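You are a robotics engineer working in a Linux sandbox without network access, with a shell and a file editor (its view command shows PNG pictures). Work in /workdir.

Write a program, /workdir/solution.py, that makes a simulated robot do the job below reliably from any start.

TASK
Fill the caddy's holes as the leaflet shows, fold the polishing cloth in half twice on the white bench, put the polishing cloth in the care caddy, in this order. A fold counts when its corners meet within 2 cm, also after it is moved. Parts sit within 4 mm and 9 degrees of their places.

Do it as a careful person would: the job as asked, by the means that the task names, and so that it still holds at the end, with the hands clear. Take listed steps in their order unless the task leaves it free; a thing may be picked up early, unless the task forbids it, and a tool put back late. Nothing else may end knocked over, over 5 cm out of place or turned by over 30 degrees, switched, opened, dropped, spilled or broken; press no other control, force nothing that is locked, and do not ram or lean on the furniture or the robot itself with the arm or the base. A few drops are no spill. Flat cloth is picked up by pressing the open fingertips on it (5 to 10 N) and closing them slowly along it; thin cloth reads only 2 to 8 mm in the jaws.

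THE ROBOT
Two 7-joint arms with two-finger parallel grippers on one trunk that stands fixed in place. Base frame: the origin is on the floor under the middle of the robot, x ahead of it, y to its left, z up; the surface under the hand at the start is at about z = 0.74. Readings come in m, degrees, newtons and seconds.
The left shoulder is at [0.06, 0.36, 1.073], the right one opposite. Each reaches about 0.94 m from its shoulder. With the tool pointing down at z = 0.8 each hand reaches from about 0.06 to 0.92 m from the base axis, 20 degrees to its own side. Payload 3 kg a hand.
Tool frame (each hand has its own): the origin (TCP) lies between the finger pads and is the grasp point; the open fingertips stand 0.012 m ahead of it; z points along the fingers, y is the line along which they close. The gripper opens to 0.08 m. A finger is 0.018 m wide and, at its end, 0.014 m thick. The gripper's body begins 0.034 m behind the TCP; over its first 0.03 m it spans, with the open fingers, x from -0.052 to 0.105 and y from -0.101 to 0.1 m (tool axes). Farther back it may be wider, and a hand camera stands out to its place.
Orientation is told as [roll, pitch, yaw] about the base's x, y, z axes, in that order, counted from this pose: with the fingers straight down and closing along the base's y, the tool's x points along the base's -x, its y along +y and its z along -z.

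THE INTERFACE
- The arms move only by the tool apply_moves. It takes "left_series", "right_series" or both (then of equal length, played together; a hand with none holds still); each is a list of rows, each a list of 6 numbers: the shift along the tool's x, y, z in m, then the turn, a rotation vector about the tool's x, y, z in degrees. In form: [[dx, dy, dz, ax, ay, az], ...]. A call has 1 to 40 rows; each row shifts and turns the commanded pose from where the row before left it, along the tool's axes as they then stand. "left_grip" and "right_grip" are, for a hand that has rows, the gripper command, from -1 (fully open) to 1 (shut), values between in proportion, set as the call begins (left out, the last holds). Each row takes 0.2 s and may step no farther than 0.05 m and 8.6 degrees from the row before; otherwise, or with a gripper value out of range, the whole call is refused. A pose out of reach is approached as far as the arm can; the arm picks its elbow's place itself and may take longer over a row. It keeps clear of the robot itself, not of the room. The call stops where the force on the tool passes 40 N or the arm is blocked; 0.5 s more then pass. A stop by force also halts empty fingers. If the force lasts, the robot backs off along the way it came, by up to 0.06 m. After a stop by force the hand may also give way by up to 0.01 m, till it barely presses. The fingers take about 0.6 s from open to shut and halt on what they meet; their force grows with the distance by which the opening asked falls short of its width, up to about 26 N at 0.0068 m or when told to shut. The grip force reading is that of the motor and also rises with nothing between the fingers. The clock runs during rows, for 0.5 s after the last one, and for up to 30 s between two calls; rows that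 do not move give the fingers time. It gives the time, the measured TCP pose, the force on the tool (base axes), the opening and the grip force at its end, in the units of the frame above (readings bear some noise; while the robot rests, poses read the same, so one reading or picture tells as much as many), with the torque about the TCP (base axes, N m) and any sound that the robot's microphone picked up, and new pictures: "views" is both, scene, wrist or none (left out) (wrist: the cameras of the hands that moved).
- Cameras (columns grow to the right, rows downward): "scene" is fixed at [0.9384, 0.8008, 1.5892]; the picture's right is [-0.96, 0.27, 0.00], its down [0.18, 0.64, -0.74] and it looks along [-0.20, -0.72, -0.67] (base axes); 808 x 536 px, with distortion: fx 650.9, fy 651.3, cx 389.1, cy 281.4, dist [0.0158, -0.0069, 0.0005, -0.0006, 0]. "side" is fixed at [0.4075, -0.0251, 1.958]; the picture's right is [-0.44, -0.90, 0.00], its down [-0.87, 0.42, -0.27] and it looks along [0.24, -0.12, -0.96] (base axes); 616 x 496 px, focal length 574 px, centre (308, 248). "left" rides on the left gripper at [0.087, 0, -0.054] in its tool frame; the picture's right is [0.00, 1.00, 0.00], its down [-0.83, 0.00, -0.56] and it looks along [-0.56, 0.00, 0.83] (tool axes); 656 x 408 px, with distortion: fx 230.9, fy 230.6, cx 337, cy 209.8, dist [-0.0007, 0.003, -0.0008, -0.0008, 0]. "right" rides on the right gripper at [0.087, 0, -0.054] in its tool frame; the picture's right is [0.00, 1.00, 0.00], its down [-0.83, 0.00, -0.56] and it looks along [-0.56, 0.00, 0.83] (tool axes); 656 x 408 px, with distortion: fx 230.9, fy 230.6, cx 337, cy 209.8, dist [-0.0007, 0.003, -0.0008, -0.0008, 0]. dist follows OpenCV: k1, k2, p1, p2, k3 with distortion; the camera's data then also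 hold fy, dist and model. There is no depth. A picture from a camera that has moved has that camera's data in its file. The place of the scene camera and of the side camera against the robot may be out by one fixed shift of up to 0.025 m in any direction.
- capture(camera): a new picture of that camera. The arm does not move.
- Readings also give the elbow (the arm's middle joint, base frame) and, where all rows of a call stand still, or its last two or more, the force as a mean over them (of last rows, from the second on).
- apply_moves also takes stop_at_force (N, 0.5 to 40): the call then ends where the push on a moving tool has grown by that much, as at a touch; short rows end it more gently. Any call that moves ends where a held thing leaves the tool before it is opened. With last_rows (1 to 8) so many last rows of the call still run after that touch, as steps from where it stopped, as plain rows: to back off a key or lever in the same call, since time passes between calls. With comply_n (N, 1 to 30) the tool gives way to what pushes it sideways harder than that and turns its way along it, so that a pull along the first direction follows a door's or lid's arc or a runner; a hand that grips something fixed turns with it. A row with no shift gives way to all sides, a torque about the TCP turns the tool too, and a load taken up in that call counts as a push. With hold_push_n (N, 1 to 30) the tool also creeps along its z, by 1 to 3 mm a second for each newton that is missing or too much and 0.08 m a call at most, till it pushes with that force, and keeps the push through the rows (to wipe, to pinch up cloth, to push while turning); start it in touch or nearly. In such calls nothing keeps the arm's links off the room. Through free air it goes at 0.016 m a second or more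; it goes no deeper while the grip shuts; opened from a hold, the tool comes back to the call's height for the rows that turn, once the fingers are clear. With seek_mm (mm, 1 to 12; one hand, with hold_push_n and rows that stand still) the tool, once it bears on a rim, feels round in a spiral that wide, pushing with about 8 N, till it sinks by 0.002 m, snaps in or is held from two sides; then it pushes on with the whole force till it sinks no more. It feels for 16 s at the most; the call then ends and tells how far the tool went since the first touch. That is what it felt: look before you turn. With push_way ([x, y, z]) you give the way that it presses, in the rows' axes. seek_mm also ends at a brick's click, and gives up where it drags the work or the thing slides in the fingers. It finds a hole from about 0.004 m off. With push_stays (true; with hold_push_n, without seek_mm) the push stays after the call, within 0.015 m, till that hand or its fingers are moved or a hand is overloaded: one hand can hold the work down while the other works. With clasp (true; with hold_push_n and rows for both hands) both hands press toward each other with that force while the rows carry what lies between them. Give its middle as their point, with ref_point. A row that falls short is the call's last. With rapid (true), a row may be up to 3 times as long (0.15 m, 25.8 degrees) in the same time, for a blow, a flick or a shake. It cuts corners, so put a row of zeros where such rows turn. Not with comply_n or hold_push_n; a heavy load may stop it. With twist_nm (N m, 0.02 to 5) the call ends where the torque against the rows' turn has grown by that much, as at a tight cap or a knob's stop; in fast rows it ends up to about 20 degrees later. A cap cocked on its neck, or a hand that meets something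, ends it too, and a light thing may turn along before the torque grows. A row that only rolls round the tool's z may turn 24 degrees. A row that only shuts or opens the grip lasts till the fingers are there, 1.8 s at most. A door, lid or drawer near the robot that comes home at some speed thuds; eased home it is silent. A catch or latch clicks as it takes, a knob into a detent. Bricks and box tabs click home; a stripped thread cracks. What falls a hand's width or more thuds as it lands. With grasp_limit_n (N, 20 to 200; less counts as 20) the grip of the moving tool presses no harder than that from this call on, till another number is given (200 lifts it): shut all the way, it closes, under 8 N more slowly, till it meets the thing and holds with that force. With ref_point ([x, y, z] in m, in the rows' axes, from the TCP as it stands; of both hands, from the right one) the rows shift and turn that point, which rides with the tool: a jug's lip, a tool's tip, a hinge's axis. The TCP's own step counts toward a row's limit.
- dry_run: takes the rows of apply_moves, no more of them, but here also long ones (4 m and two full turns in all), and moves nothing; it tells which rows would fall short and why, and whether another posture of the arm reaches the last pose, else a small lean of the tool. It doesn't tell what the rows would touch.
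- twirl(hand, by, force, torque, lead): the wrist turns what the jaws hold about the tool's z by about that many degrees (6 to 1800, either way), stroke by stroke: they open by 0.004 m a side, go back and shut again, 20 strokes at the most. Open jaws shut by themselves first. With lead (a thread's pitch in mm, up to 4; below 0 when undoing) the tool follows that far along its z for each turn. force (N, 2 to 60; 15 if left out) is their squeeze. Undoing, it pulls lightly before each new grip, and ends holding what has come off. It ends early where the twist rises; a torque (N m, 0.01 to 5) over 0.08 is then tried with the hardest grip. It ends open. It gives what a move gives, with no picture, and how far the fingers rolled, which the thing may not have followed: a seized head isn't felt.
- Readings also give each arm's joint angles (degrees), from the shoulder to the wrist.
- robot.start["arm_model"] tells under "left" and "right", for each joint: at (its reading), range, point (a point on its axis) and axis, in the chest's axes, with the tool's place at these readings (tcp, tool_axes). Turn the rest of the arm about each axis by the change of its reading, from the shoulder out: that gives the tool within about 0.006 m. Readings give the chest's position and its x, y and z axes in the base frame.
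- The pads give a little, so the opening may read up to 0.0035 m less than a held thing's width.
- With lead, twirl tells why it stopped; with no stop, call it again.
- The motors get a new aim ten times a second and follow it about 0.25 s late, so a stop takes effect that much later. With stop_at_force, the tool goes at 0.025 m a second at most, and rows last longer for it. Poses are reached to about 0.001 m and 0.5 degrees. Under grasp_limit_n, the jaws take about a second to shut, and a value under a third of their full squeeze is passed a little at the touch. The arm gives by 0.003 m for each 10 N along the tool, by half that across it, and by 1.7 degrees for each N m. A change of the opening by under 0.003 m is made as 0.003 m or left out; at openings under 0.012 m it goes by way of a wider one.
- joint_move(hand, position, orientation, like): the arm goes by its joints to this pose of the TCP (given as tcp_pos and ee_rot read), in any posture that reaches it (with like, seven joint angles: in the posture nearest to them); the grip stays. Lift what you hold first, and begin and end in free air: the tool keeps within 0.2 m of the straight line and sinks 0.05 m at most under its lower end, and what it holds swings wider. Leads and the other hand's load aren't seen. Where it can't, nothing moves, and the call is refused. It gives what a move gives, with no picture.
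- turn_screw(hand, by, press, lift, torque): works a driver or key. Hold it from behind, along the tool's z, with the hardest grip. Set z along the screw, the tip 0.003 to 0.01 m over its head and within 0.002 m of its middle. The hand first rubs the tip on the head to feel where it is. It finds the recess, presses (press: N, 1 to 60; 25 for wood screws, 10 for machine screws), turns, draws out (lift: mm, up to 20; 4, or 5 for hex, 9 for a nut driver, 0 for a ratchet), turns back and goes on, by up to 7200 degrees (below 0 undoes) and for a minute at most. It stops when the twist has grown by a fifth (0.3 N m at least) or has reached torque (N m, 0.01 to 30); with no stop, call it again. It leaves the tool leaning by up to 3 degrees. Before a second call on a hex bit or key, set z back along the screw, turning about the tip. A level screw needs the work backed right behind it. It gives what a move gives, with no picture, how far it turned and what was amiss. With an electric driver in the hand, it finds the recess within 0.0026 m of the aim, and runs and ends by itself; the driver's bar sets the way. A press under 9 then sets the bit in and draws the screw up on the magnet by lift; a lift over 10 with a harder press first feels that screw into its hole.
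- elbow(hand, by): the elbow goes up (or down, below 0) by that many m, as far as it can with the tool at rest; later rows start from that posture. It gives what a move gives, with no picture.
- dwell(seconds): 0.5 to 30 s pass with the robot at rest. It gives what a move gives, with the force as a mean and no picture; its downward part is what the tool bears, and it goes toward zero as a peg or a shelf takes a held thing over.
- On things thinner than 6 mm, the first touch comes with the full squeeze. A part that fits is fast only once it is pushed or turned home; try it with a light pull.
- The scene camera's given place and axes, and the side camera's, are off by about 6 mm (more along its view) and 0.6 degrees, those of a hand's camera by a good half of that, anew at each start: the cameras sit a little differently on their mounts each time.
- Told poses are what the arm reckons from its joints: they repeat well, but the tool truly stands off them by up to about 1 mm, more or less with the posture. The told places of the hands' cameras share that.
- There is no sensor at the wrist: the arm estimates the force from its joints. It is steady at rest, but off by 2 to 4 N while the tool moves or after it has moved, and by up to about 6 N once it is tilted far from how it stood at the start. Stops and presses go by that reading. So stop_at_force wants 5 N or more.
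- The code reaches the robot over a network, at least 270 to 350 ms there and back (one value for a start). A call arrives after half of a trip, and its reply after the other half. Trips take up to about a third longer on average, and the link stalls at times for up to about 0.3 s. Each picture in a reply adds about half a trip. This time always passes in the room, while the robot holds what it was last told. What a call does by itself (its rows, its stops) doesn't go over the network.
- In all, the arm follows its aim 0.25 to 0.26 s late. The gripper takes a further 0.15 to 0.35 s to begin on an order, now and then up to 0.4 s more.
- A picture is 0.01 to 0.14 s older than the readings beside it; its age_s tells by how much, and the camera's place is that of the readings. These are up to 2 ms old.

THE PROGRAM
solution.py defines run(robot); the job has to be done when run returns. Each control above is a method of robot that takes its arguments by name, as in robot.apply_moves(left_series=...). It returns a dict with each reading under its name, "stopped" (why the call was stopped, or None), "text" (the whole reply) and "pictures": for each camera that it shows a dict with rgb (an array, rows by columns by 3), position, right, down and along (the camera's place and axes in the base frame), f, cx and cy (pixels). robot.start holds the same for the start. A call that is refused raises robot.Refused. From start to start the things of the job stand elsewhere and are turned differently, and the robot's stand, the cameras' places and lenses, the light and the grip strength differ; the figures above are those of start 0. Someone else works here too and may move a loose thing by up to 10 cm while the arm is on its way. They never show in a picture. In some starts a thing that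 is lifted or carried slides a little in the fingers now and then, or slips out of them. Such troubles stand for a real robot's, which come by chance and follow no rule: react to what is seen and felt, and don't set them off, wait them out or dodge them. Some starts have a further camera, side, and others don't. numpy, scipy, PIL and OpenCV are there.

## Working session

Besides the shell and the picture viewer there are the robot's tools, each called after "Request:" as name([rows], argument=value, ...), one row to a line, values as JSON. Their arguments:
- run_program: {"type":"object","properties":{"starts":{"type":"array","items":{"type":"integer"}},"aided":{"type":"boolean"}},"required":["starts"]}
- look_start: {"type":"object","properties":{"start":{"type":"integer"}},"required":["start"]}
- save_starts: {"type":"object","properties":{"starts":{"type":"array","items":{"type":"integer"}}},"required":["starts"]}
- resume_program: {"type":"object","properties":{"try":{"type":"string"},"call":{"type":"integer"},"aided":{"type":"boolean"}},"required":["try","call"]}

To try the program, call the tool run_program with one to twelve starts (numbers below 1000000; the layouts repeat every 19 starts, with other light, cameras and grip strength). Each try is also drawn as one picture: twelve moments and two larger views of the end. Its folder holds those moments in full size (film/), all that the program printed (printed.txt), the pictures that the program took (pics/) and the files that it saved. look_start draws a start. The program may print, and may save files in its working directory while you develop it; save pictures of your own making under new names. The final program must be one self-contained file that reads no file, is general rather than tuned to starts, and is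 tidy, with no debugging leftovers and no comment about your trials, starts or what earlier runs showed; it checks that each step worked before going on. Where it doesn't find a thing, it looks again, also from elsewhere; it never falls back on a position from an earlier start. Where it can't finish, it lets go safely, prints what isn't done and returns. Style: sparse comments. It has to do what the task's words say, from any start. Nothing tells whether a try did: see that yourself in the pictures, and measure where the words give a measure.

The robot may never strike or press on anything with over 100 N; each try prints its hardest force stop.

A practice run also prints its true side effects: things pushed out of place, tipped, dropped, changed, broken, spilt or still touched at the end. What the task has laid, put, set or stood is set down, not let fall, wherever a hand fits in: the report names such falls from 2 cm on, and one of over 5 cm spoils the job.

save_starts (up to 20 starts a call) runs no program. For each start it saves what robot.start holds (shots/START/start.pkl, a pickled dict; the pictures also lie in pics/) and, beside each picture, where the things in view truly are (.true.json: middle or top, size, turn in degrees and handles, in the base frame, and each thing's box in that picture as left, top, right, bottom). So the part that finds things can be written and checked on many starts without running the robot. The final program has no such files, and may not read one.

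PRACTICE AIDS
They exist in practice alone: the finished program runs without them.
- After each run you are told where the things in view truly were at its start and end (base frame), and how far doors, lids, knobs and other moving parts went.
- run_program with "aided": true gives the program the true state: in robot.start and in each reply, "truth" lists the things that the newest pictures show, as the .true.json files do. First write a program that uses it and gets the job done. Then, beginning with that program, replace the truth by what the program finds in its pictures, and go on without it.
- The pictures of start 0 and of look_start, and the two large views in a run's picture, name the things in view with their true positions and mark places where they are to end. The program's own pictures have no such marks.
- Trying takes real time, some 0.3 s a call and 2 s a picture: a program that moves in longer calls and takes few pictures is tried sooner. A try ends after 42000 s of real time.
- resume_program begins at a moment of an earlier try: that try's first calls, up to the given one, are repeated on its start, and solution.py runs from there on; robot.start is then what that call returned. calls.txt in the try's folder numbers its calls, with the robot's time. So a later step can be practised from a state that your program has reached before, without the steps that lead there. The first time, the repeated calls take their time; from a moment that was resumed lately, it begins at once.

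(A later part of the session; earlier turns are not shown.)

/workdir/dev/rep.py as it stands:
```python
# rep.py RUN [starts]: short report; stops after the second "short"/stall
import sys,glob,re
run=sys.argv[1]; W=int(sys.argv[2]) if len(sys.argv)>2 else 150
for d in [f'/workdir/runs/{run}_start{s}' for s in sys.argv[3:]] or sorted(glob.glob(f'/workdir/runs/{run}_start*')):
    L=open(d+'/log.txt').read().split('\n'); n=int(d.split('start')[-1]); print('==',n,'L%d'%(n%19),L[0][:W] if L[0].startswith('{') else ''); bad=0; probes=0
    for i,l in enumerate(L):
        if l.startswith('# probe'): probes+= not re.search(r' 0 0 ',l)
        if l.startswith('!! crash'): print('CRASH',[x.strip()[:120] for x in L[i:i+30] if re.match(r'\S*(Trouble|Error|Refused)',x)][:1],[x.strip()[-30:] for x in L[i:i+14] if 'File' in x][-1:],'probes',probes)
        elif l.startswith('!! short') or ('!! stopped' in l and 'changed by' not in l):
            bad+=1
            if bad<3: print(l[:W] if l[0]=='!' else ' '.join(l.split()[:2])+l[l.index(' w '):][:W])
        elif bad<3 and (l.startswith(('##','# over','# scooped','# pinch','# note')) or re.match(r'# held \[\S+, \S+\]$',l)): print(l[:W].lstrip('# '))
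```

```bash
cd /workdir; python dev/far.py 031; python dev/rep.py 031 220 1532 | tail -70
```

```text
1520 size 151 | seen 21 on 129 true 27/14 | seen 24 on 125 true 30/18 | seen 22 on 117 true 35/24 | seen 17 on 105 true 44/33
1522 size 149 | seen 22 on 129 true 25/17 | seen 23 on 126 true 27/19
1523 size 148 | seen 22 on 125 true 26/19 | seen 24 on 121 true 30/23
1524 size 148 | seen 21 on 127 true 23/14 | seen 23 on 124 true 24/15
1527 size 150 | seen 21 on 129 true 26/18 | seen 23 on 124 true 30/22
1529 size 149 | seen 22 on 129 true 25/18 | seen 24 on 124 true 30/22
1531 size 149 | seen 22 on 128 true 27/17 | seen 23 on 124 true 28/19 | seen 22 on 116 true 31/23 | seen 18 on 108 true 37/31
1532 size 150 | seen 18 on 133 true 17/0 | seen 18 on 133 true 17/0 | seen 18 on 133 true 17/0 | seen 18 on 133 true 17/0
1534 size 150 | seen 22 on 127 true 25/14 | seen 25 on 123 true 30/19
1535 size 151 | seen 22 on 130 true 24/9 | seen 22 on 127 true 26/13
1536 size 149 | seen 22 on 129 true 29/19 | seen 23 on 126 true 31/21
1537 size 149 | seen 22 on 127 true 27/18 | seen 24 on 124 true 29/22
== 1532 L12 {}
flat [[-2,0],[-2,-2],[-2,0],[-1,0]]
held [1.9, 1.9]
strip near [[2,1,-1],[-5,-10,-7]] far [[2,1,-1],[-8,-7,-1]] over [14,21] seen [[-16,-151],[296,-154],[303,-2]] 95
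over [20.8, 20.8] skew -0.5 edge err 0.8
strip near [[1,3,-1],[-6,-8,-7]] far [[1,1,-1],[-9,-7,-1]] over [14,21] seen [[-16,-150],[296,-153],[303,-1]] 93
over [21.0, 21.0] skew -0.4 edge err 0.8
strip near [[0,1,-1],[-7,-10,-7]] far [[2,1,-1],[-8,-7,-1]] over [14,21] seen [[-17,-152],[295,-154],[302,-3]] 95
over [20.5, 20.5] skew -0.4 edge err 0.8
strip near [[1,2,-1],[-6,-9,-7]] far [[2,1,-1],[-8,-7,-1]] over [14,21] seen [[-16,-152],[295,-154],[302,-2]] 94
over [20.0, 21.0] skew -0.4 edge err 0.8
scooped [2.2, 2.2]
scooped [[270,24,-1],[-6,15,27],[-6,4,27],[274,6,-1]] 0.776 0.5 D 282
lifted 0.000 [[5,3,-1],[-173,-9,148],[-174,-20,149],[9,-14,-1]] 0.898 0.34 D 237
landed [[8,1,-1],[-26,-4,27],[-26,-15,28],[11,-16,-1]] 0.778 0.26 D 48
square [[-3,17,0],[-7,11,1],[-13,6,3],[0,0,0]] 0.761 0.26 D 17
edge 18.0 skew -5.2 [[-18,49,-2],[-13,44,0],[-12,34,2],[-1,50,-1]] 0.761 0.27 D 20
edge 18.1 skew -5.6 [[-18,49,-2],[-13,44,0],[-13,34,2],[-1,50,-1]] 0.761 0.27 D 20
edge 17.1 skew -6.1 [[-18,49,-2],[-13,44,0],[-13,34,2],[-1,50,-1]] 0.761 0.27 D 20
edge 17.3 skew -6.5 [[-18,49,-2],[-13,44,0],[-13,35,2],[-1,50,-1]] 0.761 0.27 D 19
edge 20.1 skew -8.0 [[-19,48,-3],[-14,44,-1],[-15,34,1],[-2,48,-1]] 0.761 0.27 D 19
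edge 20.1 skew -8.4 [[-19,48,-3],[-14,44,-1],[-15,34,1],[-2,48,-1]] 0.761 0.27 D 19
edge 20.1 skew -8.4 [[-19,48,-3],[-14,44,-1],[-15,34,1],[-2,48,-1]] 0.761 0.27 D 19
edge 20.1 skew -8.4 [[-19,48,-3],[-14,44,-1],[-15,34,1],[-2,48,-1]] 0.761 0.27 D 19
edge 20.0 skew -8.6 [[-19,48,-3],[-14,44,-1],[-15,34,1],[-2,48,-1]] 0.761 0.27 D 19
edge 20.3 skew -8.4 [[-19,47,-3],[-14,43,-1],[-15,33,1],[-2,47,-1]] 0.761 0.27 D 19
scooped [3.5]
scooped4 [[-7,48,20],[-6,42,21],[-4,33,24],[-8,45,3]] 0.771 0.25 D 25
hung [[0,4,309],[2,8,306],[10,9,308],[0,0,291]] 1.056 0.1 D 22
down [[-11,15,35],[-10,18,32],[-2,19,34],[0,0,15]] 0.785 0.18 D 27
END [-68.8, -79.5] [61.7, 79.0] -180 [[-6,-10,6],[-9,0,7],[2,-3,10],[0,0,6]] 0.781 0.21 D 12
clock 593.7
```

```bash
cd /workdir; grep -n 'drag' runs/031_start1532/log.txt | head -30 | cut -c1-200; echo; for s in 1520 1522 1535; do grep -n 'drag' runs/031_start$s/log.txt | cut -c1-150; echo; done; cat dev/far.py
```

```text
165:  drag r [0.4392, 0.0154, 0.8008] [0.0, -0.1, 89.4] F [0.7, -0.1, 2.2] w 0.0799 307.4 J [-22, 58, 66, 124, -72, 54, 0]  
166:  drag r [0.4411, 0.0152, 0.7611] [0.1, -0.1, 89.4] F [0.1, 0.9, 3.9] w 0.0799 308.7 J [-19, 61, 61, 122, -76, 52, 1]  
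167:  drag r [0.4409, 0.0149, 0.7591] [0.0, -0.1, 89.4] F [-0.4, 0.2, 2.9] w 0.0799 310.5 J [-19, 61, 60, 122, -76, 51, 1]  
168:  drag r [0.4459, 0.0216, 0.7579] [0.0, -0.1, 89.4] F [-0.9, -1.0, 1.3] w 0.0799 311.8 J [-17, 62, 60, 120, -76, 52, 0]  
169:  drag r [0.4464, 0.0213, 0.8383] [0.2, 0.2, 89.4] F [-0.5, 0.7, 0.5] w 0.0799 313.4 J [-24, 55, 70, 123, -67, 57, -3]  
173:  drag r [0.4398, 0.0149, 0.8013] [0.2, 0.2, 89.4] F [0.6, 1.2, 1.7] w 0.0799 319.2 J [-22, 57, 65, 124, -71, 54, -1]  
174:  drag r [0.4412, 0.0161, 0.7617] [0.0, 0.0, 89.8] F [0.0, -0.3, 3.2] w 0.0799 320.5 J [-18, 60, 60, 122, -75, 51, 0]  
175:  drag r [0.4405, 0.0157, 0.7597] [0.0, -0.1, 89.8] F [0.3, -1.7, 3.5] w 0.0799 322.3 J [-18, 60, 60, 122, -76, 51, 0]  
176:  drag r [0.4465, 0.0212, 0.7584] [0.0, 0.0, 89.8] F [-0.5, -0.1, 1.9] w 0.0799 323.6 J [-17, 61, 59, 120, -75, 51, 0]  
177:  drag r [0.4464, 0.0208, 0.839] [-0.1, -0.1, 89.8] F [-0.5, -0.1, 2.9] w 0.0799 325.2 J [-24, 54, 69, 124, -67, 56, -4]  
181:  drag r [0.4398, 0.0155, 0.8009] [0.2, 0.2, 89.8] F [-0.5, 1.4, 1.5] w 0.0799 331.0 J [-21, 57, 65, 124, -71, 53, -2]  
182:  drag r [0.4413, 0.0157, 0.7611] [-0.1, -0.2, 89.3] F [-0.4, -0.2, 2.1] w 0.0799 332.2 J [-18, 59, 59, 122, -75, 50, 1]  
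183:  drag r [0.4416, 0.0152, 0.7585] [-0.1, -0.2, 89.3] F [0.0, 0.5, 3.0] w 0.0799 334.1 J [-18, 60, 59, 122, -75, 50, 1]  
184:  drag r [0.4455, 0.021, 0.7573] [0.1, 0.1, 89.6] F [-0.8, -0.6, 3.3] w 0.0799 335.4 J [-16, 60, 59, 120, -74, 50, 0]  
185:  drag r [0.4452, 0.021, 0.8377] [0.1, 0.0, 89.5] F [-0.5, 1.7, 1.4] w 0.0799 337.0 J [-23, 54, 69, 124, -66, 55, -4]  
229:  drag r [0.477, 0.0553, 0.801] [0.2, 0.1, 91.0] F [-0.7, 0.3, 3.0] w 0.0799 391.4 J [-14, 60, 62, 113, -68, 56, -6]  
230:  drag r [0.4774, 0.0539, 0.7614] [-0.1, -0.3, 90.4] F [0.3, 0.0, 2.0] w 0.0799 392.6 J [-11, 63, 58, 111, -71, 52, -5]  
231:  drag r [0.4775, 0.0539, 0.7581] [-0.1, -0.3, 90.5] F [-0.1, -0.1, 1.7] w 0.0799 394.5 J [-11, 63, 58, 111, -71, 52, -5]  
232:  drag r [0.3287, 0.0348, 0.7554] [-0.1, 0.2, 179.8] F [1.6, 0.5, 4.9] w 0.0799 402.8 J [-14, 58, 61, 132, -81, 48, -73]  
233:  drag r [0.3289, 0.0341, 0.8343] [-0.1, 0.2, 179.8] F [0.4, 0.2, 1.5] w 0.0799 404.4 J [-22, 52, 73, 136, -70, 53, -78]  
236:  drag r [0.3324, 0.0363, 0.8017] [0.0, 0.1, 174.8] F [0.9, -0.6, 1.7] w 0.0799 412.8 J [-18, 53, 67, 134, -74, 50, -72]  
237:  drag r [0.332, 0.0361, 0.7612] [0.0, 0.1, 174.8] F [0.3, 0.8, 3.2] w 0.0799 414.2 J [-13, 56, 61, 132, -79, 48, -70]  
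238:  drag r [0.3319, 0.0357, 0.7595] [0.0, 0.1, 174.8] F [0.0, 0.2, 2.7] w 0.0799 416.1 J [-13, 56, 60, 132, -79, 47, -69]  
239:  drag r [0.3234, 0.0354, 0.7583] [0.0, 0.1, 174.8] F [0.9, -0.2, 1.8] w 0.0799 417.3 J [-12, 56, 60, 132, -80, 47, -68]  
240:  drag r [0.3235, 0.0354, 0.8382] [-0.1, 0.1, 174.8] F [-0.7, 0.4, 1.6] w 0.0799 419.0 J [-21, 50, 73, 136, -69, 52, -73]  
243:  drag r [0.332, 0.0351, 0.801] [0.0, -0.3, 174.2] F [-1.5, 1.0, 2.4] w 0.0799 427.4 J [-17, 52, 66, 134, -72, 49, -72]  
244:  drag r [0.3312, 0.0352, 0.7619] [0.2, 0.1, 174.7] F [-0.7, 2.4, 2.4] w 0.0799 428.6 J [-12, 55, 60, 132, -78, 47, -70]  
245:  drag r [0.3318, 0.0355, 0.7593] [0.2, 0.1, 174.7] F [-1.1, 0.5, 3.9] w 0.0799 430.5 J [-12, 55, 60, 132, -78, 46, -70]  
246:  drag r [0.3233, 0.0353, 0.7581] [-0.2, 0.1, 174.4] F [-0.2, 0.5, 2.8] w 0.0799 431.7 J [-12, 55, 59, 133, -79, 46, -68]  
247:  drag r [0.3228, 0.035, 0.8388] [-0.2, 0.1, 174.3] F [0.2, 0.0, 1.2] w 0.0799 433.4 J [-21, 48, 73, 137, -67, 50, -74]  

219:  drag r [0.6344, 0.1068, 0.8016] [0.4, -0.2, 87.7] F [-0.4, 1.8, -1.6] w 0.08 396.8 J [3, 74, 59, 72, -62, 68, -24]  
220:  drag r [0.6348, 0.1075, 0.7618] [0.1, 0.2, 87.7] F [-0.9, 1.8, -0.2] w 0.08 398.1 J [5, 77, 56, 69, -64, 65, -24]  
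221:  drag r [0.6357, 0.108, 0.755] [0.1, 0.1, 87.7] F [-0.1, 0.5, 4.6] w 0.08 399.9 J [5, 78, 56, 68, -64, 64, -24]  
222:  drag r [0.4782, 0.0825, 0.7551] [0.0, 0.5, -179.8] F [1.1, 0.1, 4.1] w 0.08 408.4 J [-7, 66, 58, 106, -73, 55, -94]  
223:  drag r [0.4776, 0.0816, 0.833] [-0.1, 0.4, -179.7] F [-1.1, 0.7, -0.3] w 0.08 410.0 J [-12, 60, 66, 110, -66, 60, -96]  
226:  drag r [0.4874, 0.0808, 0.8012] [0.1, 0.1, 179.5] F [-1.1, 1.9, -0.1] w 0.08 418.2 J [-10, 62, 62, 107, -68, 58, -95]  
227:  drag r [0.4865, 0.0803, 0.7614] [0.1, 0.1, 179.5] F [0.1, 0.2, 1.1] w 0.08 419.4 J [-7, 65, 58, 106, -71, 55, -95]  
228:  drag r [0.4866, 0.0804, 0.7562] [0.1, 0.1, 179.5] F [-0.5, 0.8, 0.9] w 0.08 421.2 J [-7, 66, 58, 105, -71, 55, -94]  
229:  drag r [0.4819, 0.08, 0.7552] [-0.2, -0.1, -180.0] F [0.4, -0.2, 2.1] w 0.08 422.4 J [-7, 66, 58, 106, -71, 54, -94]  
230:  drag r [0.4813, 0.0806, 0.8339] [-0.3, -0.1, -180.0] F [-0.8, 0.1, -0.4] w 0.08 424.0 J [-12, 59, 65, 109, -65, 59, -97]  
251:  drag r [0.4892, 0.0814, 0.8013] [0.3, -0.1, 179.1] F [0.6, 0.2, -0.9] w 0.08 465.7 J [-12, 68, 67, 106, -73, 64, -94]  
252:  drag r [0.4895, 0.0827, 0.762] [0.0, 0.2, 178.5] F [-1.2, 0.3, 0.1] w 0.08 466.9 J [-11, 72, 64, 104, -77, 61, -92]  
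253:  drag r [0.4901, 0.0831, 0.7548] [-0.1, 0.2, 178.5] F [-2.2, -0.1, 5.9] w 0.08 468.7 J [-10, 72, 63, 104, -78, 61, -92]  
254:  drag r [0.4809, 0.0829, 0.7548] [0.0, 0.0, 178.9] F [-0.4, 0.1, 4.8] w 0.08 469.9 J [-10, 72, 63, 105, -78, 60, -92]  
255:  drag r [0.4801, 0.0825, 0.8329] [0.0, 0.0, 178.9] F [-0.4, 1.4, -1.5] w 0.08 471.7 J [-14, 66, 70, 108, -71, 65, -93]  
258:  drag r [0.4867, 0.0865, 0.8009] [-0.2, -0.3, 177.5] F [0.6, 1.1, 0.5] w 0.08 479.9 J [-12, 68, 67, 106, -73, 63, -92]  
259:  drag r [0.4869, 0.0856, 0.7621] [0.2, 0.1, 178.0] F [-0.4, 1.8, -0.2] w 0.08 481.1 J [-10, 71, 63, 104, -76, 61, -92]  
260:  drag r [0.487, 0.0857, 0.7546] [0.0, 0.1, 178.0] F [-1.0, 1.2, 4.9] w 0.08 482.9 J [-9, 72, 63, 104, -77, 60, -92]  
261:  drag r [0.474, 0.0864, 0.7548] [-0.1, 0.2, 178.0] F [1.4, 0.0, 3.3] w 0.08 484.4 J [-10, 71, 62, 106, -77, 59, -90]  
262:  drag r [0.4732, 0.085, 0.8329] [0.1, 0.0, 178.0] F [-0.7, 0.6, 0.7] w 0.08 486.0 J [-14, 65, 70, 109, -70, 64, -92]  
265:  drag r [0.4938, 0.0843, 0.8017] [0.1, 0.3, -179.6] F [-1.4, 0.4, -0.2] w 0.08 494.2 J [-11, 67, 66, 105, -72, 62, -96]  
266:  drag r [0.4926, 0.0843, 0.7615] [-0.3, -0.1, -179.6] F [0.2, 1.8, -0.2] w 0.08 495.6 J [-10, 71, 63, 104, -75, 60, -95]  
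267:  drag r [0.4933, 0.0849, 0.755] [-0.1, 0.0, -179.6] F [-0.4, -0.2, 5.0] w 0.0797 497.4 J [-9, 71, 62, 103, -76, 60, -95]  
268:  drag r [0.474, 0.0839, 0.7547] [-0.2, 0.1, -179.6] F [1.7, 0.9, 4.6] w 0.08 498.8 J [-10, 70, 62, 106, -76, 58, -92]  
269:  drag r [0.4723, 0.0837, 0.8327] [-0.3, 0.0, -179.6] F [-0.5, 1.1, -0.6] w 0.08 500.4 J [-14, 64, 69, 110, -70, 63, -94]  

214:  drag r [0.5471, 0.103, 0.8011] [0.1, -0.2, 87.4] F [0.4, 1.3, 2.4] w 0.0799 371.4 J [-4, 66, 60, 93, -64, 61, -11]  
215:  drag r [0.5469, 0.1029, 0.762] [0.1, 0.2, 87.7] F [-0.6, 0.5, -1.7] w 0.0799 372.6 J [-2, 69, 56, 91, -66, 58, -11]  
216:  drag r [0.5476, 0.1038, 0.7549] [-0.1, 0.0, 87.7] F [-0.1, -1.0, 6.1] w 0.0797 374.4 J [-1, 70, 56, 91, -66, 58, -11]  
217:  drag r [0.3783, 0.0897, 0.7551] [-0.2, 0.2, 180.0] F [3.5, 0.0, 4.1] w 0.0797 382.9 J [-6, 62, 60, 118, -76, 52, -80]  
218:  drag r [0.378, 0.0894, 0.8333] [-0.1, 0.1, -179.9] F [0.0, 1.6, 0.1] w 0.0799 384.7 J [-12, 56, 69, 122, -68, 57, -84]  
221:  drag r [0.3859, 0.0866, 0.8011] [-0.1, 0.0, 178.5] F [1.3, 1.8, -0.1] w 0.0799 392.9 J [-10, 58, 64, 120, -70, 54, -82]  
222:  drag r [0.3855, 0.0864, 0.7614] [-0.1, 0.0, 178.4] F [0.4, -0.2, -0.3] w 0.0799 394.1 J [-7, 62, 60, 118, -74, 52, -80]  
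223:  drag r [0.3857, 0.0871, 0.756] [0.1, 0.1, 178.5] F [1.2, 0.1, 4.5] w 0.0797 395.9 J [-6, 62, 59, 118, -75, 52, -80]  
224:  drag r [0.3819, 0.086, 0.7553] [-0.2, 0.0, 178.0] F [1.7, 0.3, 2.5] w 0.0799 397.1 J [-6, 62, 59, 118, -75, 51, -79]  
225:  drag r [0.3808, 0.0857, 0.8351] [-0.3, -0.1, 178.0] F [0.8, 1.4, 0.2] w 0.0799 398.9 J [-13, 55, 69, 122, -67, 56, -82]  

200:  drag r [0.5399, 0.1596, 0.8017] [0.0, 0.2, 89.5] F [0.2, -2.1, -0.1] w 0.0801 350.6 J [5, 70, 59, 83, -64, 65, -13]  
201:  drag r [0.5396, 0.1596, 0.7614] [-0.4, 0.1, 90.0] F [1.9, -0.1, 1.3] w 0.0801 352.1 J [7, 73, 56, 81, -65, 61, -13]  
202:  drag r [0.5387, 0.1592, 0.7559] [-0.4, 0.0, 90.0] F [2.1, -0.4, 2.1] w 0.0801 353.9 J [7, 73, 56, 81, -66, 61, -13]  
203:  drag r [0.3802, 0.1407, 0.7555] [-0.2, 0.2, 179.8] F [2.9, -1.3, 3.6] w 0.0801 362.4 J [1, 66, 59, 109, -74, 55, -81]  
204:  drag r [0.3797, 0.141, 0.8329] [-0.2, 0.1, 179.7] F [2.5, -0.7, -1.8] w 0.0801 364.1 J [-3, 60, 67, 112, -67, 60, -83]  
207:  drag r [0.3856, 0.1369, 0.8015] [0.1, 0.2, 178.2] F [-0.4, -0.6, 0.1] w 0.0801 372.4 J [-2, 61, 63, 111, -69, 57, -82]  
208:  drag r [0.385, 0.1378, 0.7619] [0.2, 0.2, 178.2] F [0.8, -2.1, 0.3] w 0.0801 373.8 J [1, 64, 59, 110, -72, 54, -81]  
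209:  drag r [0.3852, 0.138, 0.7552] [0.1, 0.2, 178.2] F [0.3, -1.7, 4.5] w 0.0801 375.6 J [2, 65, 58, 109, -72, 54, -80]  
210:  drag r [0.3815, 0.1375, 0.7554] [-0.1, -0.4, 178.2] F [2.5, -0.3, 4.9] w 0.0801 376.8 J [1, 65, 58, 110, -72, 54, -80]  
211:  drag r [0.3803, 0.137, 0.8337] [-0.2, -0.5, 178.3] F [1.4, -0.9, -0.4] w 0.0801 378.5 J [-4, 58, 66, 113, -65, 58, -83]  

import sys,glob; sys.path.insert(0,'/workdir/dev')
from case import *
m.L=lambda *a:None
for run in sys.argv[1:]:
  for d in sorted(glob.glob(f'/workdir/runs/{run}_start*')):
    s=d.split('start')[-1]; r=pics(run,s); j=m.Folder(F(int(s))); V=[view(j,x) for x in r[:6]]; j.find_caddy(V,m.rough_caddy(V,m.KINDS),True); e=m.find_edge(V); et=r[0]['truth']['white benchT']['top'][0]-.35; out=[]
    for x in r:
        if x['tag'] in('square','edge','strip') and 'right' in x['pics']:
            v=view(j,x); T=x['truth']['polishing cloth']; C=np.array(T['own_corners']); b,a=m.outline(v,np.array(T['centre']))
            if a<.005: continue
            c=m.corners(b,0)
            if x['tag']=='strip': continue
            if x['tag']=='square':
                u=m.unit(c[3]-c[0]); n=np.cross(m.Z,u); q=(b-(c[0]+c[3])/2); band=abs(q@u-.0)<.02; out.append('size %.0f'%(np.ptp(q[band]@n)*1000)); continue
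            y=(c[0,1]+c[1,1])/2; band=abs(b[:,1]-y-.0)<.02; b2=abs(b[:,1]-y-.03)<.008
            out.append('seen %.0f on %.0f true %.0f/%.0f'%((e-b[b2,0].min())*1000,(b[band,0].max()-e)*1000,np.hypot(et-C[0,0],C[0,2]-.741)*1000,np.hypot(et-C[3,0],C[3,2]-.741)*1000))
    print(s,' | '.join(out[:5]))
```

```bash
cd /workdir; python dev/rep.py 031 200 | grep -E '^==|^square|^edge|^scooped \[[0-9.]*\]|^hung|^END|!!' | cut -c1-150
```

```text
== 1520 L0 {}
carry red w 0.0 175.4 J [41, 46, -17, 85, -27, 43, 90] !! stopped in row 5 (right hand): the held thing left the tool; the commanded pose is now the m
square [[4,13,1],[8,9,1],[3,4,3],[0,0,0]] 0.761 0.27 D 14
edge 21.0 skew -0.3 [[-26,47,-10],[-24,49,-6],[-19,45,-2],[-14,43,-5]] 0.761 0.27 D 14
edge 24.0 skew -0.8 [[-29,48,-13],[-28,50,-9],[-24,46,-4],[-18,44,-8]] 0.761 0.28 D 13
scooped [2.9]
!! short scoop [([-4.3, -1.6, -12.0], 1)]
edge 22.4 skew -1.2 [[-25,45,-26],[-27,48,-21],[-26,43,-17],[-19,40,-17]] 0.761 0.26 D 12
edge 17.6 skew -2.1 [[-21,41,-40],[-23,44,-37],[-26,38,-33],[-9,36,-33]] 0.76 0.24 D 17
edge 11.3 skew 0.3 [[-12,42,-70],[-14,43,-68],[-18,34,-68],[-2,38,-58]] 0.761 0.19 D 19
== 1522 L2 {}
carry polish w 0.0 54.7 J [14, 43, 8, 83, -6, 54, -1] !! stopped in row 3 (right hand): the held thing left the tool; the commanded pose is now the me
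square [[9,8,0],[16,4,1],[11,-6,2],[0,0,0]] 0.761 0.26 D 17
edge 21.6 skew -1.7 [[-26,44,-6],[-24,49,-2],[-15,46,0],[-18,34,-7]] 0.762 0.28 D 17
edge 23.7 skew -2.1 [[-28,45,-8],[-26,50,-4],[-18,48,-1],[-20,36,-8]] 0.762 0.28 D 16
scooped [3.2]
hung [[10,-1,314],[14,-6,314],[12,-11,308],[0,0,305]] 1.056 0.09 D 18
END [-89.2, -75.0] [65.3, 81.1] 0 [[8,8,6],[14,1,7],[9,-2,9],[0,0,6]] 0.766 0.27 D 14
== 1523 L3 {}
!! short hoist [([-1.1, -0.3, -3.4], 0), ([-0.0, -1.1, -5.1], 0)]
square [[8,7,1],[7,3,2],[5,-2,3],[0,0,0]] 0.757 0.27 D 11
edge 22.1 skew -0.5 [[-26,50,-7],[-23,48,-3],[-19,46,-1],[-19,42,-8]] 0.757 0.27 D 11
edge 23.3 skew -1.5 [[-28,51,-13],[-26,49,-8],[-23,46,-5],[-21,42,-12]] 0.756 0.26 D 11
scooped [5.8]
hung [[13,2,313],[8,0,324],[5,-21,330],[0,0,296]] 1.072 0.1 D 40
END [-85.4, -62.4] [62.8, 93.4] 0 [[10,6,6],[12,-2,10],[9,-4,13],[0,0,6]] 0.779 0.24 D 13
== 1524 L4 {}
square [[6,10,1],[4,6,2],[2,3,3],[0,0,0]] 0.757 0.26 D 12
edge 21.5 skew -2.9 [[-24,49,-7],[-22,47,-3],[-22,42,-3],[-15,43,-5]] 0.757 0.27 D 11
edge 22.9 skew -4.4 [[-24,49,-10],[-22,46,-5],[-23,41,-5],[-15,42,-8]] 0.757 0.28 D 12
scooped [3.5]
hung [[4,2,315],[6,-11,314],[3,-16,315],[0,0,302]] 1.061 0.1 D 21
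END [-91.2, -74.9] [61.3, 82.1] 0 [[3,10,6],[4,2,8],[-2,0,9],[0,0,6]] 0.761 0.27 D 12
== 1527 L7 {}
square [[9,8,1],[7,1,2],[4,-2,4],[0,0,0]] 0.758 0.27 D 12
edge 21.5 skew -0.7 [[-28,52,-6],[-22,50,-1],[-19,47,1],[-19,43,-7]] 0.757 0.27 D 13
edge 23.4 skew -0.3 [[-30,52,-12],[-25,50,-5],[-23,47,-4],[-22,43,-11]] 0.756 0.26 D 12
scooped [3.6]
hung [[-16,0,323],[-13,11,320],[-10,11,321],[0,0,313]] 1.066 0.1 D 19
END [-85.5, -77.5] [74.3, 83.9] 0 [[-15,-8,6],[-14,-1,7],[-7,0,8],[0,0,6]] 0.761 0.27 D 17
== 1529 L9 {}
square [[10,9,1],[12,3,2],[11,-2,3],[0,0,0]] 0.759 0.28 D 13
edge 21.5 skew -0.3 [[-26,47,-6],[-22,48,-1],[-17,48,1],[-18,37,-7]] 0.759 0.27 D 14
edge 24.1 skew -1.8 [[-30,48,-10],[-26,50,-5],[-21,49,-3],[-21,38,-9]] 0.759 0.26 D 14
scooped [3.3]
hung [[-2,13,315],[5,15,312],[18,11,310],[0,0,306]] 1.056 0.09 D 21
END [-85.5, -73.9] [69.7, 80.3] 0 [[-8,9,6],[0,13,8],[1,10,9],[0,0,6]] 0.764 0.27 D 13
== 1531 L11 {}
square [[6,10,1],[7,6,2],[5,1,3],[0,0,0]] 0.758 0.27 D 12
edge 21.6 skew -0.3 [[-28,51,-7],[-25,51,-3],[-22,48,0],[-18,45,-7]] 0.757 0.27 D 12
edge 23.3 skew -1.5 [[-28,50,-10],[-27,50,-5],[-25,47,-2],[-20,44,-8]] 0.757 0.27 D 10
scooped [3.0]
!! short scoop [([-2.8, -1.6, -9.0], 1)]
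edge 21.4 skew -1.9 [[-27,47,-19],[-27,47,-14],[-27,43,-13],[-20,39,-15]] 0.757 0.26 D 11
edge 17.9 skew -2.6 [[-22,44,-32],[-26,44,-28],[-26,40,-26],[-10,35,-31]] 0.759 0.25 D 19
edge 14.0 skew -0.8 [[-16,50,-49],[-19,49,-46],[-23,43,-46],[-8,41,-43]] 0.76 0.21 D 15
edge 13.2 skew 0.0 [[-12,41,-89],[-16,38,-89],[-20,30,-90],[-1,37,-75]] 0.765 0.15 D 25
== 1532 L12 {}
square [[-3,17,0],[-7,11,1],[-13,6,3],[0,0,0]] 0.761 0.26 D 17
edge 18.0 skew -5.2 [[-18,49,-2],[-13,44,0],[-12,34,2],[-1,50,-1]] 0.761 0.27 D 20
edge 18.1 skew -5.6 [[-18,49,-2],[-13,44,0],[-13,34,2],[-1,50,-1]] 0.761 0.27 D 20
edge 17.1 skew -6.1 [[-18,49,-2],[-13,44,0],[-13,34,2],[-1,50,-1]] 0.761 0.27 D 20
edge 17.3 skew -6.5 [[-18,49,-2],[-13,44,0],[-13,35,2],[-1,50,-1]] 0.761 0.27 D 19
edge 20.1 skew -8.0 [[-19,48,-3],[-14,44,-1],[-15,34,1],[-2,48,-1]] 0.761 0.27 D 19
edge 20.1 skew -8.4 [[-19,48,-3],[-14,44,-1],[-15,34,1],[-2,48,-1]] 0.761 0.27 D 19
edge 20.1 skew -8.4 [[-19,48,-3],[-14,44,-1],[-15,34,1],[-2,48,-1]] 0.761 0.27 D 19
edge 20.1 skew -8.4 [[-19,48,-3],[-14,44,-1],[-15,34,1],[-2,48,-1]] 0.761 0.27 D 19
edge 20.0 skew -8.6 [[-19,48,-3],[-14,44,-1],[-15,34,1],[-2,48,-1]] 0.761 0.27 D 19
edge 20.3 skew -8.4 [[-19,47,-3],[-14,43,-1],[-15,33,1],[-2,47,-1]] 0.761 0.27 D 19
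scooped [3.5]
hung [[0,4,309],[2,8,306],[10,9,308],[0,0,291]] 1.056 0.1 D 22
END [-68.8, -79.5] [61.7, 79.0] -180 [[-6,-10,6],[-9,0,7],[2,-3,10],[0,0,6]] 0.781 0.21 D 12
== 1534 L14 {}
square [[5,11,0],[3,8,2],[0,3,3],[0,0,0]] 0.758 0.27 D 12
edge 21.6 skew -1.1 [[-25,49,-9],[-23,46,-4],[-19,43,-2],[-14,44,-6]] 0.759 0.27 D 12
edge 24.3 skew -1.5 [[-28,49,-13],[-27,46,-8],[-23,43,-4],[-18,43,-9]] 0.759 0.26 D 12
scooped [3.4]
hung [[-8,10,318],[-4,20,316],[-1,20,316],[0,0,303]] 1.059 0.1 D 24
END [-80.5, -75.9] [72.2, 79.5] -180 [[-7,-9,6],[-6,-3,7],[-1,-3,9],[0,0,6]] 0.761 0.27 D 11
== 1535 L15 {}
square [[3,15,0],[2,10,1],[-3,5,3],[0,0,0]] 0.76 0.27 D 15
edge 21.4 skew -1.8 [[-25,49,-7],[-22,48,-3],[-17,43,-1],[-11,47,-3]] 0.76 0.27 D 15
edge 22.6 skew -2.7 [[-26,49,-12],[-24,48,-8],[-21,43,-4],[-14,47,-6]] 0.76 0.27 D 14
scooped [3.9]
hung [[-5,2,317],[-2,20,315],[1,20,315],[0,0,300]] 1.058 0.1 D 25
END [-78.3, -76.1] [71.0, 82.9] -180 [[-4,-14,6],[-7,-4,8],[-1,-3,9],[0,0,6]] 0.772 0.25 D 15
== 1536 L16 {}
square [[7,11,1],[8,7,2],[5,3,3],[0,0,0]] 0.759 0.28 D 13
edge 22.3 skew 1.0 [[-28,51,-11],[-26,50,-6],[-24,47,-3],[-18,44,-9]] 0.757 0.27 D 12
edge 23.1 skew 0.1 [[-29,53,-15],[-28,52,-11],[-26,48,-8],[-20,46,-11]] 0.757 0.27 D 12
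scooped [3.4]
hung [[5,7,314],[8,-11,316],[4,-16,317],[0,0,303]] 1.06 0.1 D 23
END [-81.6, -73.1] [72.0, 79.1] -180 [[6,10,7],[7,3,7],[0,1,9],[0,0,6]] 0.761 0.27 D 12
== 1537 L17 {}
square [[6,9,1],[10,2,2],[7,0,3],[0,0,0]] 0.758 0.27 D 11
edge 22.2 skew 0.4 [[-28,50,-7],[-23,50,-2],[-22,48,-1],[-19,44,-7]] 0.757 0.27 D 11
edge 24.1 skew -1.2 [[-30,50,-10],[-25,51,-4],[-24,48,-3],[-22,45,-9]] 0.757 0.27 D 9
scooped [3.2]
hung [[0,8,316],[8,11,312],[13,9,313],[0,0,305]] 1.058 0.09 D 18
END [-81.8, -76.7] [74.4, 80.5] -180 [[-10,4,6],[-1,9,8],[0,5,9],[0,0,6]] 0.762 0.27 D 11
```

```bash
cd /workdir; sed -n 231,250p runs/031_start1520/log.txt | cut -c1-170; echo; grep -n -A14 'to scoop' runs/031_start1531/log.txt | sed -n '/to scoop r/,$p' | tail -62 | head -40 | cut -c1-170
```

```text
  edge r [0.5094, 0.1062, 0.9505] [-0.2, 20.1, 90.0] F [-0.4, -1.0, 0.3] w 0.08 428.0 J [11, 47, 54, 84, -46, 88, -18]  
## edge 24.0 skew -0.8 [[-29,48,-13],[-28,50,-9],[-24,46,-4],[-18,44,-8]] 0.761 0.28 D 13
  ready r [0.5001, -0.12, 1.0001] [0.0, 0.0, 89.8] F [-1.0, 0.9, 0.0] w 0.08 431.0 J [-64, 28, 97, 131, -34, 57, -37]  
  ready r [0.4995, -0.1203, 1.0003] [0.2, 0.1, 90.3] F [-0.9, 0.6, 0.7] w 0.08 432.6 J [-59, 50, 98, 129, -53, 72, -24]  
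  to scoop r [0.4583, 0.1102, 0.7483] [-25.3, -0.1, 89.6] F [-1.2, 0.5, 0.1] w 0.08 437.6 J [5, 58, 50, 111, -98, 52, 26]  
  scoop r [0.4857, 0.1101, 0.7718] [-25.2, -0.1, 90.2] F [-1.0, 1.5, 0.1] w 0.08 440.7 J [4, 56, 50, 109, -94, 51, 21]  
  scoop r [0.4776, 0.1095, 0.7693] [-24.8, 0.2, 90.1] F [-0.4, 1.4, -0.1] w 0.0621 442.1 J [3, 56, 51, 110, -95, 52, 21]  
  scoop r [0.4686, 0.1097, 0.764] [-24.8, 0.2, 89.7] F [0.9, 0.5, 0.1] w 0.0442 443.5 J [4, 56, 51, 111, -95, 52, 23]  
  scoop r [0.4617, 0.109, 0.7611] [-25.2, -0.1, 90.1] F [-0.1, 1.0, 0.7] w 0.0259 444.9 J [4, 56, 50, 112, -96, 52, 24]  
  scoop r [0.4617, 0.1091, 0.7611] [-25.2, -0.1, 90.1] F [-0.2, 1.0, 0.6] w 0.0131 446.3 J [4, 56, 50, 112, -96, 52, 24]  
  scoop r [0.4626, 0.1098, 0.7643] [-25.6, -0.2, 90.1] F [1.8, 0.6, 6.6] w 0.0029 448.1 J [4, 56, 51, 112, -96, 52, 25]  
  scoop r [0.4626, 0.1098, 0.7643] [-25.6, -0.2, 90.1] F [1.9, 0.7, 6.6] w 0.0029 449.1 J [4, 56, 51, 112, -96, 52, 25]  
# scooped [2.9]
  scoop r [0.4501, 0.1093, 0.7584] [-25.4, -0.2, 90.1] F [3.5, 1.1, 15.1] w 0.0045 451.0 J [5, 56, 50, 113, -97, 52, 26]  
  scoop r [0.4518, 0.1102, 0.7653] [-25.8, -0.3, 90.1] F [-0.5, 0.7, -0.1] w 0.0198 454.5 J [5, 55, 50, 113, -96, 52, 26]  
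  scoop r [0.426, 0.1079, 0.759] [-16.3, 0.3, 90.0] F [-0.8, 0.2, 0.2] w 0.0198 456.1 J [2, 57, 53, 114, -87, 51, 19]  
!! short scoop [([-4.3, -1.6, -12.0], 1)]
  scoop r [0.5234, 0.1087, 0.9132] [0.1, -0.2, 89.9] F [-0.4, -0.1, -0.7] w 0.08 459.3 J [-8, 56, 68, 98, -56, 68, -14]  
  edge r [0.5114, 0.1063, 0.9492] [-0.1, 19.9, 89.9] F [-1.2, 0.8, 0.1] w 0.08 461.5 J [6, 54, 63, 83, -54, 92, -15]  
## edge 22.4 skew -1.2 [[-25,45,-26],[-27,48,-21],[-26,43,-17],[-19,40,-17]] 0.761 0.26 D 12

168:  to scoop r [0.3621, 0.0093, 0.7494] [-25.1, -4.7, 92.2] F [0.9, 0.2, 0.8] w 0.0799 325.1 J [-11, 50, 56, 138, -114, 49, 43]  
169:  to scoop l [0.3597, 0.1245, 0.749] [25.0, -4.3, -92.1] F [1.0, -0.6, 2.9] w 0.0799 325.1 J [-45, 58, 63, 155, -130, 56, 33]  
170-  scoop r [0.3852, 0.0088, 0.771] [-25.0, -4.7, 91.7] F [0.7, -0.2, -0.6] w 0.0799 328.2 J [-14, 48, 58, 137, -110, 47, 38]  
171-  scoop l [0.3864, 0.1254, 0.7708] [24.8, -4.3, -92.1] F [1.0, -1.2, 1.8] w 0.0799 328.2 J [-48, 56, 66, 153, -125, 53, 28]  
172-  scoop r [0.3772, 0.0083, 0.7685] [-25.4, -4.4, 92.3] F [1.1, 0.0, 0.1] w 0.0622 329.7 J [-13, 48, 58, 138, -111, 48, 40]  
173-  scoop l [0.3774, 0.1245, 0.769] [25.0, -4.7, -92.2] F [2.8, -1.5, 2.7] w 0.0618 329.7 J [-48, 56, 66, 154, -127, 53, 30]  
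174-  scoop r [0.3697, 0.009, 0.765] [-24.9, -4.7, 92.3] F [1.1, -0.9, -0.1] w 0.044 331.2 J [-13, 48, 58, 138, -112, 48, 40]  
175-  scoop l [0.37, 0.1245, 0.7645] [25.3, -4.8, -92.3] F [1.7, -1.6, 3.1] w 0.0437 331.2 J [-47, 56, 65, 155, -128, 54, 31]  
176-  scoop r [0.362, 0.0073, 0.7604] [-25.1, -4.3, 91.8] F [1.6, -0.3, -0.6] w 0.0259 332.8 J [-12, 48, 57, 138, -112, 49, 42]  
177-  scoop l [0.3612, 0.1247, 0.7609] [24.9, -4.6, -92.3] F [1.9, -1.3, 1.3] w 0.0259 332.8 J [-47, 56, 65, 156, -128, 55, 32]  
178-  scoop r [0.3618, 0.0078, 0.7605] [-25.1, -4.3, 91.8] F [1.0, 0.0, -0.6] w 0.0122 334.2 J [-12, 48, 57, 138, -112, 49, 42]  
179-  scoop l [0.3612, 0.1247, 0.7609] [24.9, -4.6, -92.2] F [1.9, -1.2, 1.3] w 0.0129 334.2 J [-47, 56, 65, 156, -128, 55, 32]  
180-  scoop r [0.3618, 0.0078, 0.7605] [-25.1, -4.3, 91.8] F [1.1, 0.0, -0.4] w 0.0022 336.3 J [-12, 48, 57, 138, -112, 49, 42]  
181-  scoop l [0.3612, 0.1247, 0.7609] [24.9, -4.6, -92.2] F [1.9, -1.3, 1.5] w 0.0022 336.3 J [-47, 56, 65, 156, -128, 55, 32]  
182-  scoop r [0.3618, 0.0078, 0.7605] [-25.1, -4.3, 91.8] F [1.1, 0.1, -0.4] w 0.0022 337.4 J [-12, 48, 57, 138, -112, 49, 42]  
183-  scoop l [0.3612, 0.1247, 0.7609] [24.9, -4.6, -92.2] F [1.9, -1.2, 1.4] w 0.0022 337.4 J [-47, 56, 65, 156, -128, 55, 32]  
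--
220:  to scoop r [0.3588, 0.1061, 0.7476] [-25.1, 0.0, 89.6] F [0.6, 0.1, -0.3] w 0.0799 406.4 J [8, 53, 52, 122, -98, 55, 38]  
221-  scoop r [0.3851, 0.1067, 0.7723] [-25.0, 0.0, 90.1] F [1.7, 0.6, 0.0] w 0.0799 409.5 J [6, 51, 53, 121, -95, 53, 33]  
222-  scoop r [0.378, 0.1072, 0.7684] [-25.0, 0.0, 90.2] F [1.2, 0.7, -0.7] w 0.0622 411.0 J [6, 51, 53, 121, -96, 53, 34]  
223-  scoop r [0.3696, 0.1058, 0.7649] [-25.0, 0.0, 90.2] F [1.4, -0.4, -0.4] w 0.044 412.5 J [7, 51, 52, 122, -96, 54, 35]  
224-  scoop r [0.3608, 0.1069, 0.7606] [-25.0, 0.1, 89.6] F [1.0, -0.3, -0.2] w 0.0259 414.1 J [7, 52, 53, 122, -97, 55, 37]  
225-  scoop r [0.3612, 0.1068, 0.7611] [-25.0, 0.0, 89.7] F [0.7, 0.4, -0.1] w 0.0129 415.6 J [7, 52, 53, 122, -97, 55, 37]  
226-  scoop r [0.3615, 0.1075, 0.7631] [-25.2, 0.0, 89.6] F [2.2, 0.3, 3.8] w 0.003 417.5 J [7, 52, 53, 122, -97, 55, 37]  
227-  scoop r [0.3615, 0.1075, 0.7631] [-25.2, 0.0, 89.6] F [2.2, 0.3, 3.7] w 0.003 418.5 J [7, 52, 53, 122, -97, 55, 37]  
228-# scooped [3.0]
229-  scoop r [0.3512, 0.1071, 0.7588] [-25.5, 0.1, 90.2] F [4.6, -0.5, 10.9] w 0.0048 420.4 J [8, 52, 53, 123, -97, 55, 38]  
230-  scoop r [0.3523, 0.1078, 0.7634] [-25.9, -0.1, 90.1] F [1.3, 0.5, -0.7] w 0.02 423.6 J [8, 51, 53, 123, -97, 55, 38]  
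231-  scoop r [0.3277, 0.105, 0.762] [-16.4, 0.2, 90.2] F [1.8, 1.1, 0.3] w 0.02 425.3 J [5, 53, 56, 124, -89, 52, 32]  
232-!! short scoop [([-2.8, -1.6, -9.0], 1)]
233-  scoop r [0.4746, 0.1053, 0.913] [0.0, 0.1, 89.9] F [0.6, -0.7, 0.5] w 0.0795 428.8 J [-11, 54, 72, 106, -57, 66, -8]  
234-  edge r [0.411, 0.1039, 0.9498] [-0.3, 20.0, 89.8] F [-0.4, -0.1, 1.7] w 0.0795 431.1 J [1, 48, 70, 100, -50, 88, -4]  
```

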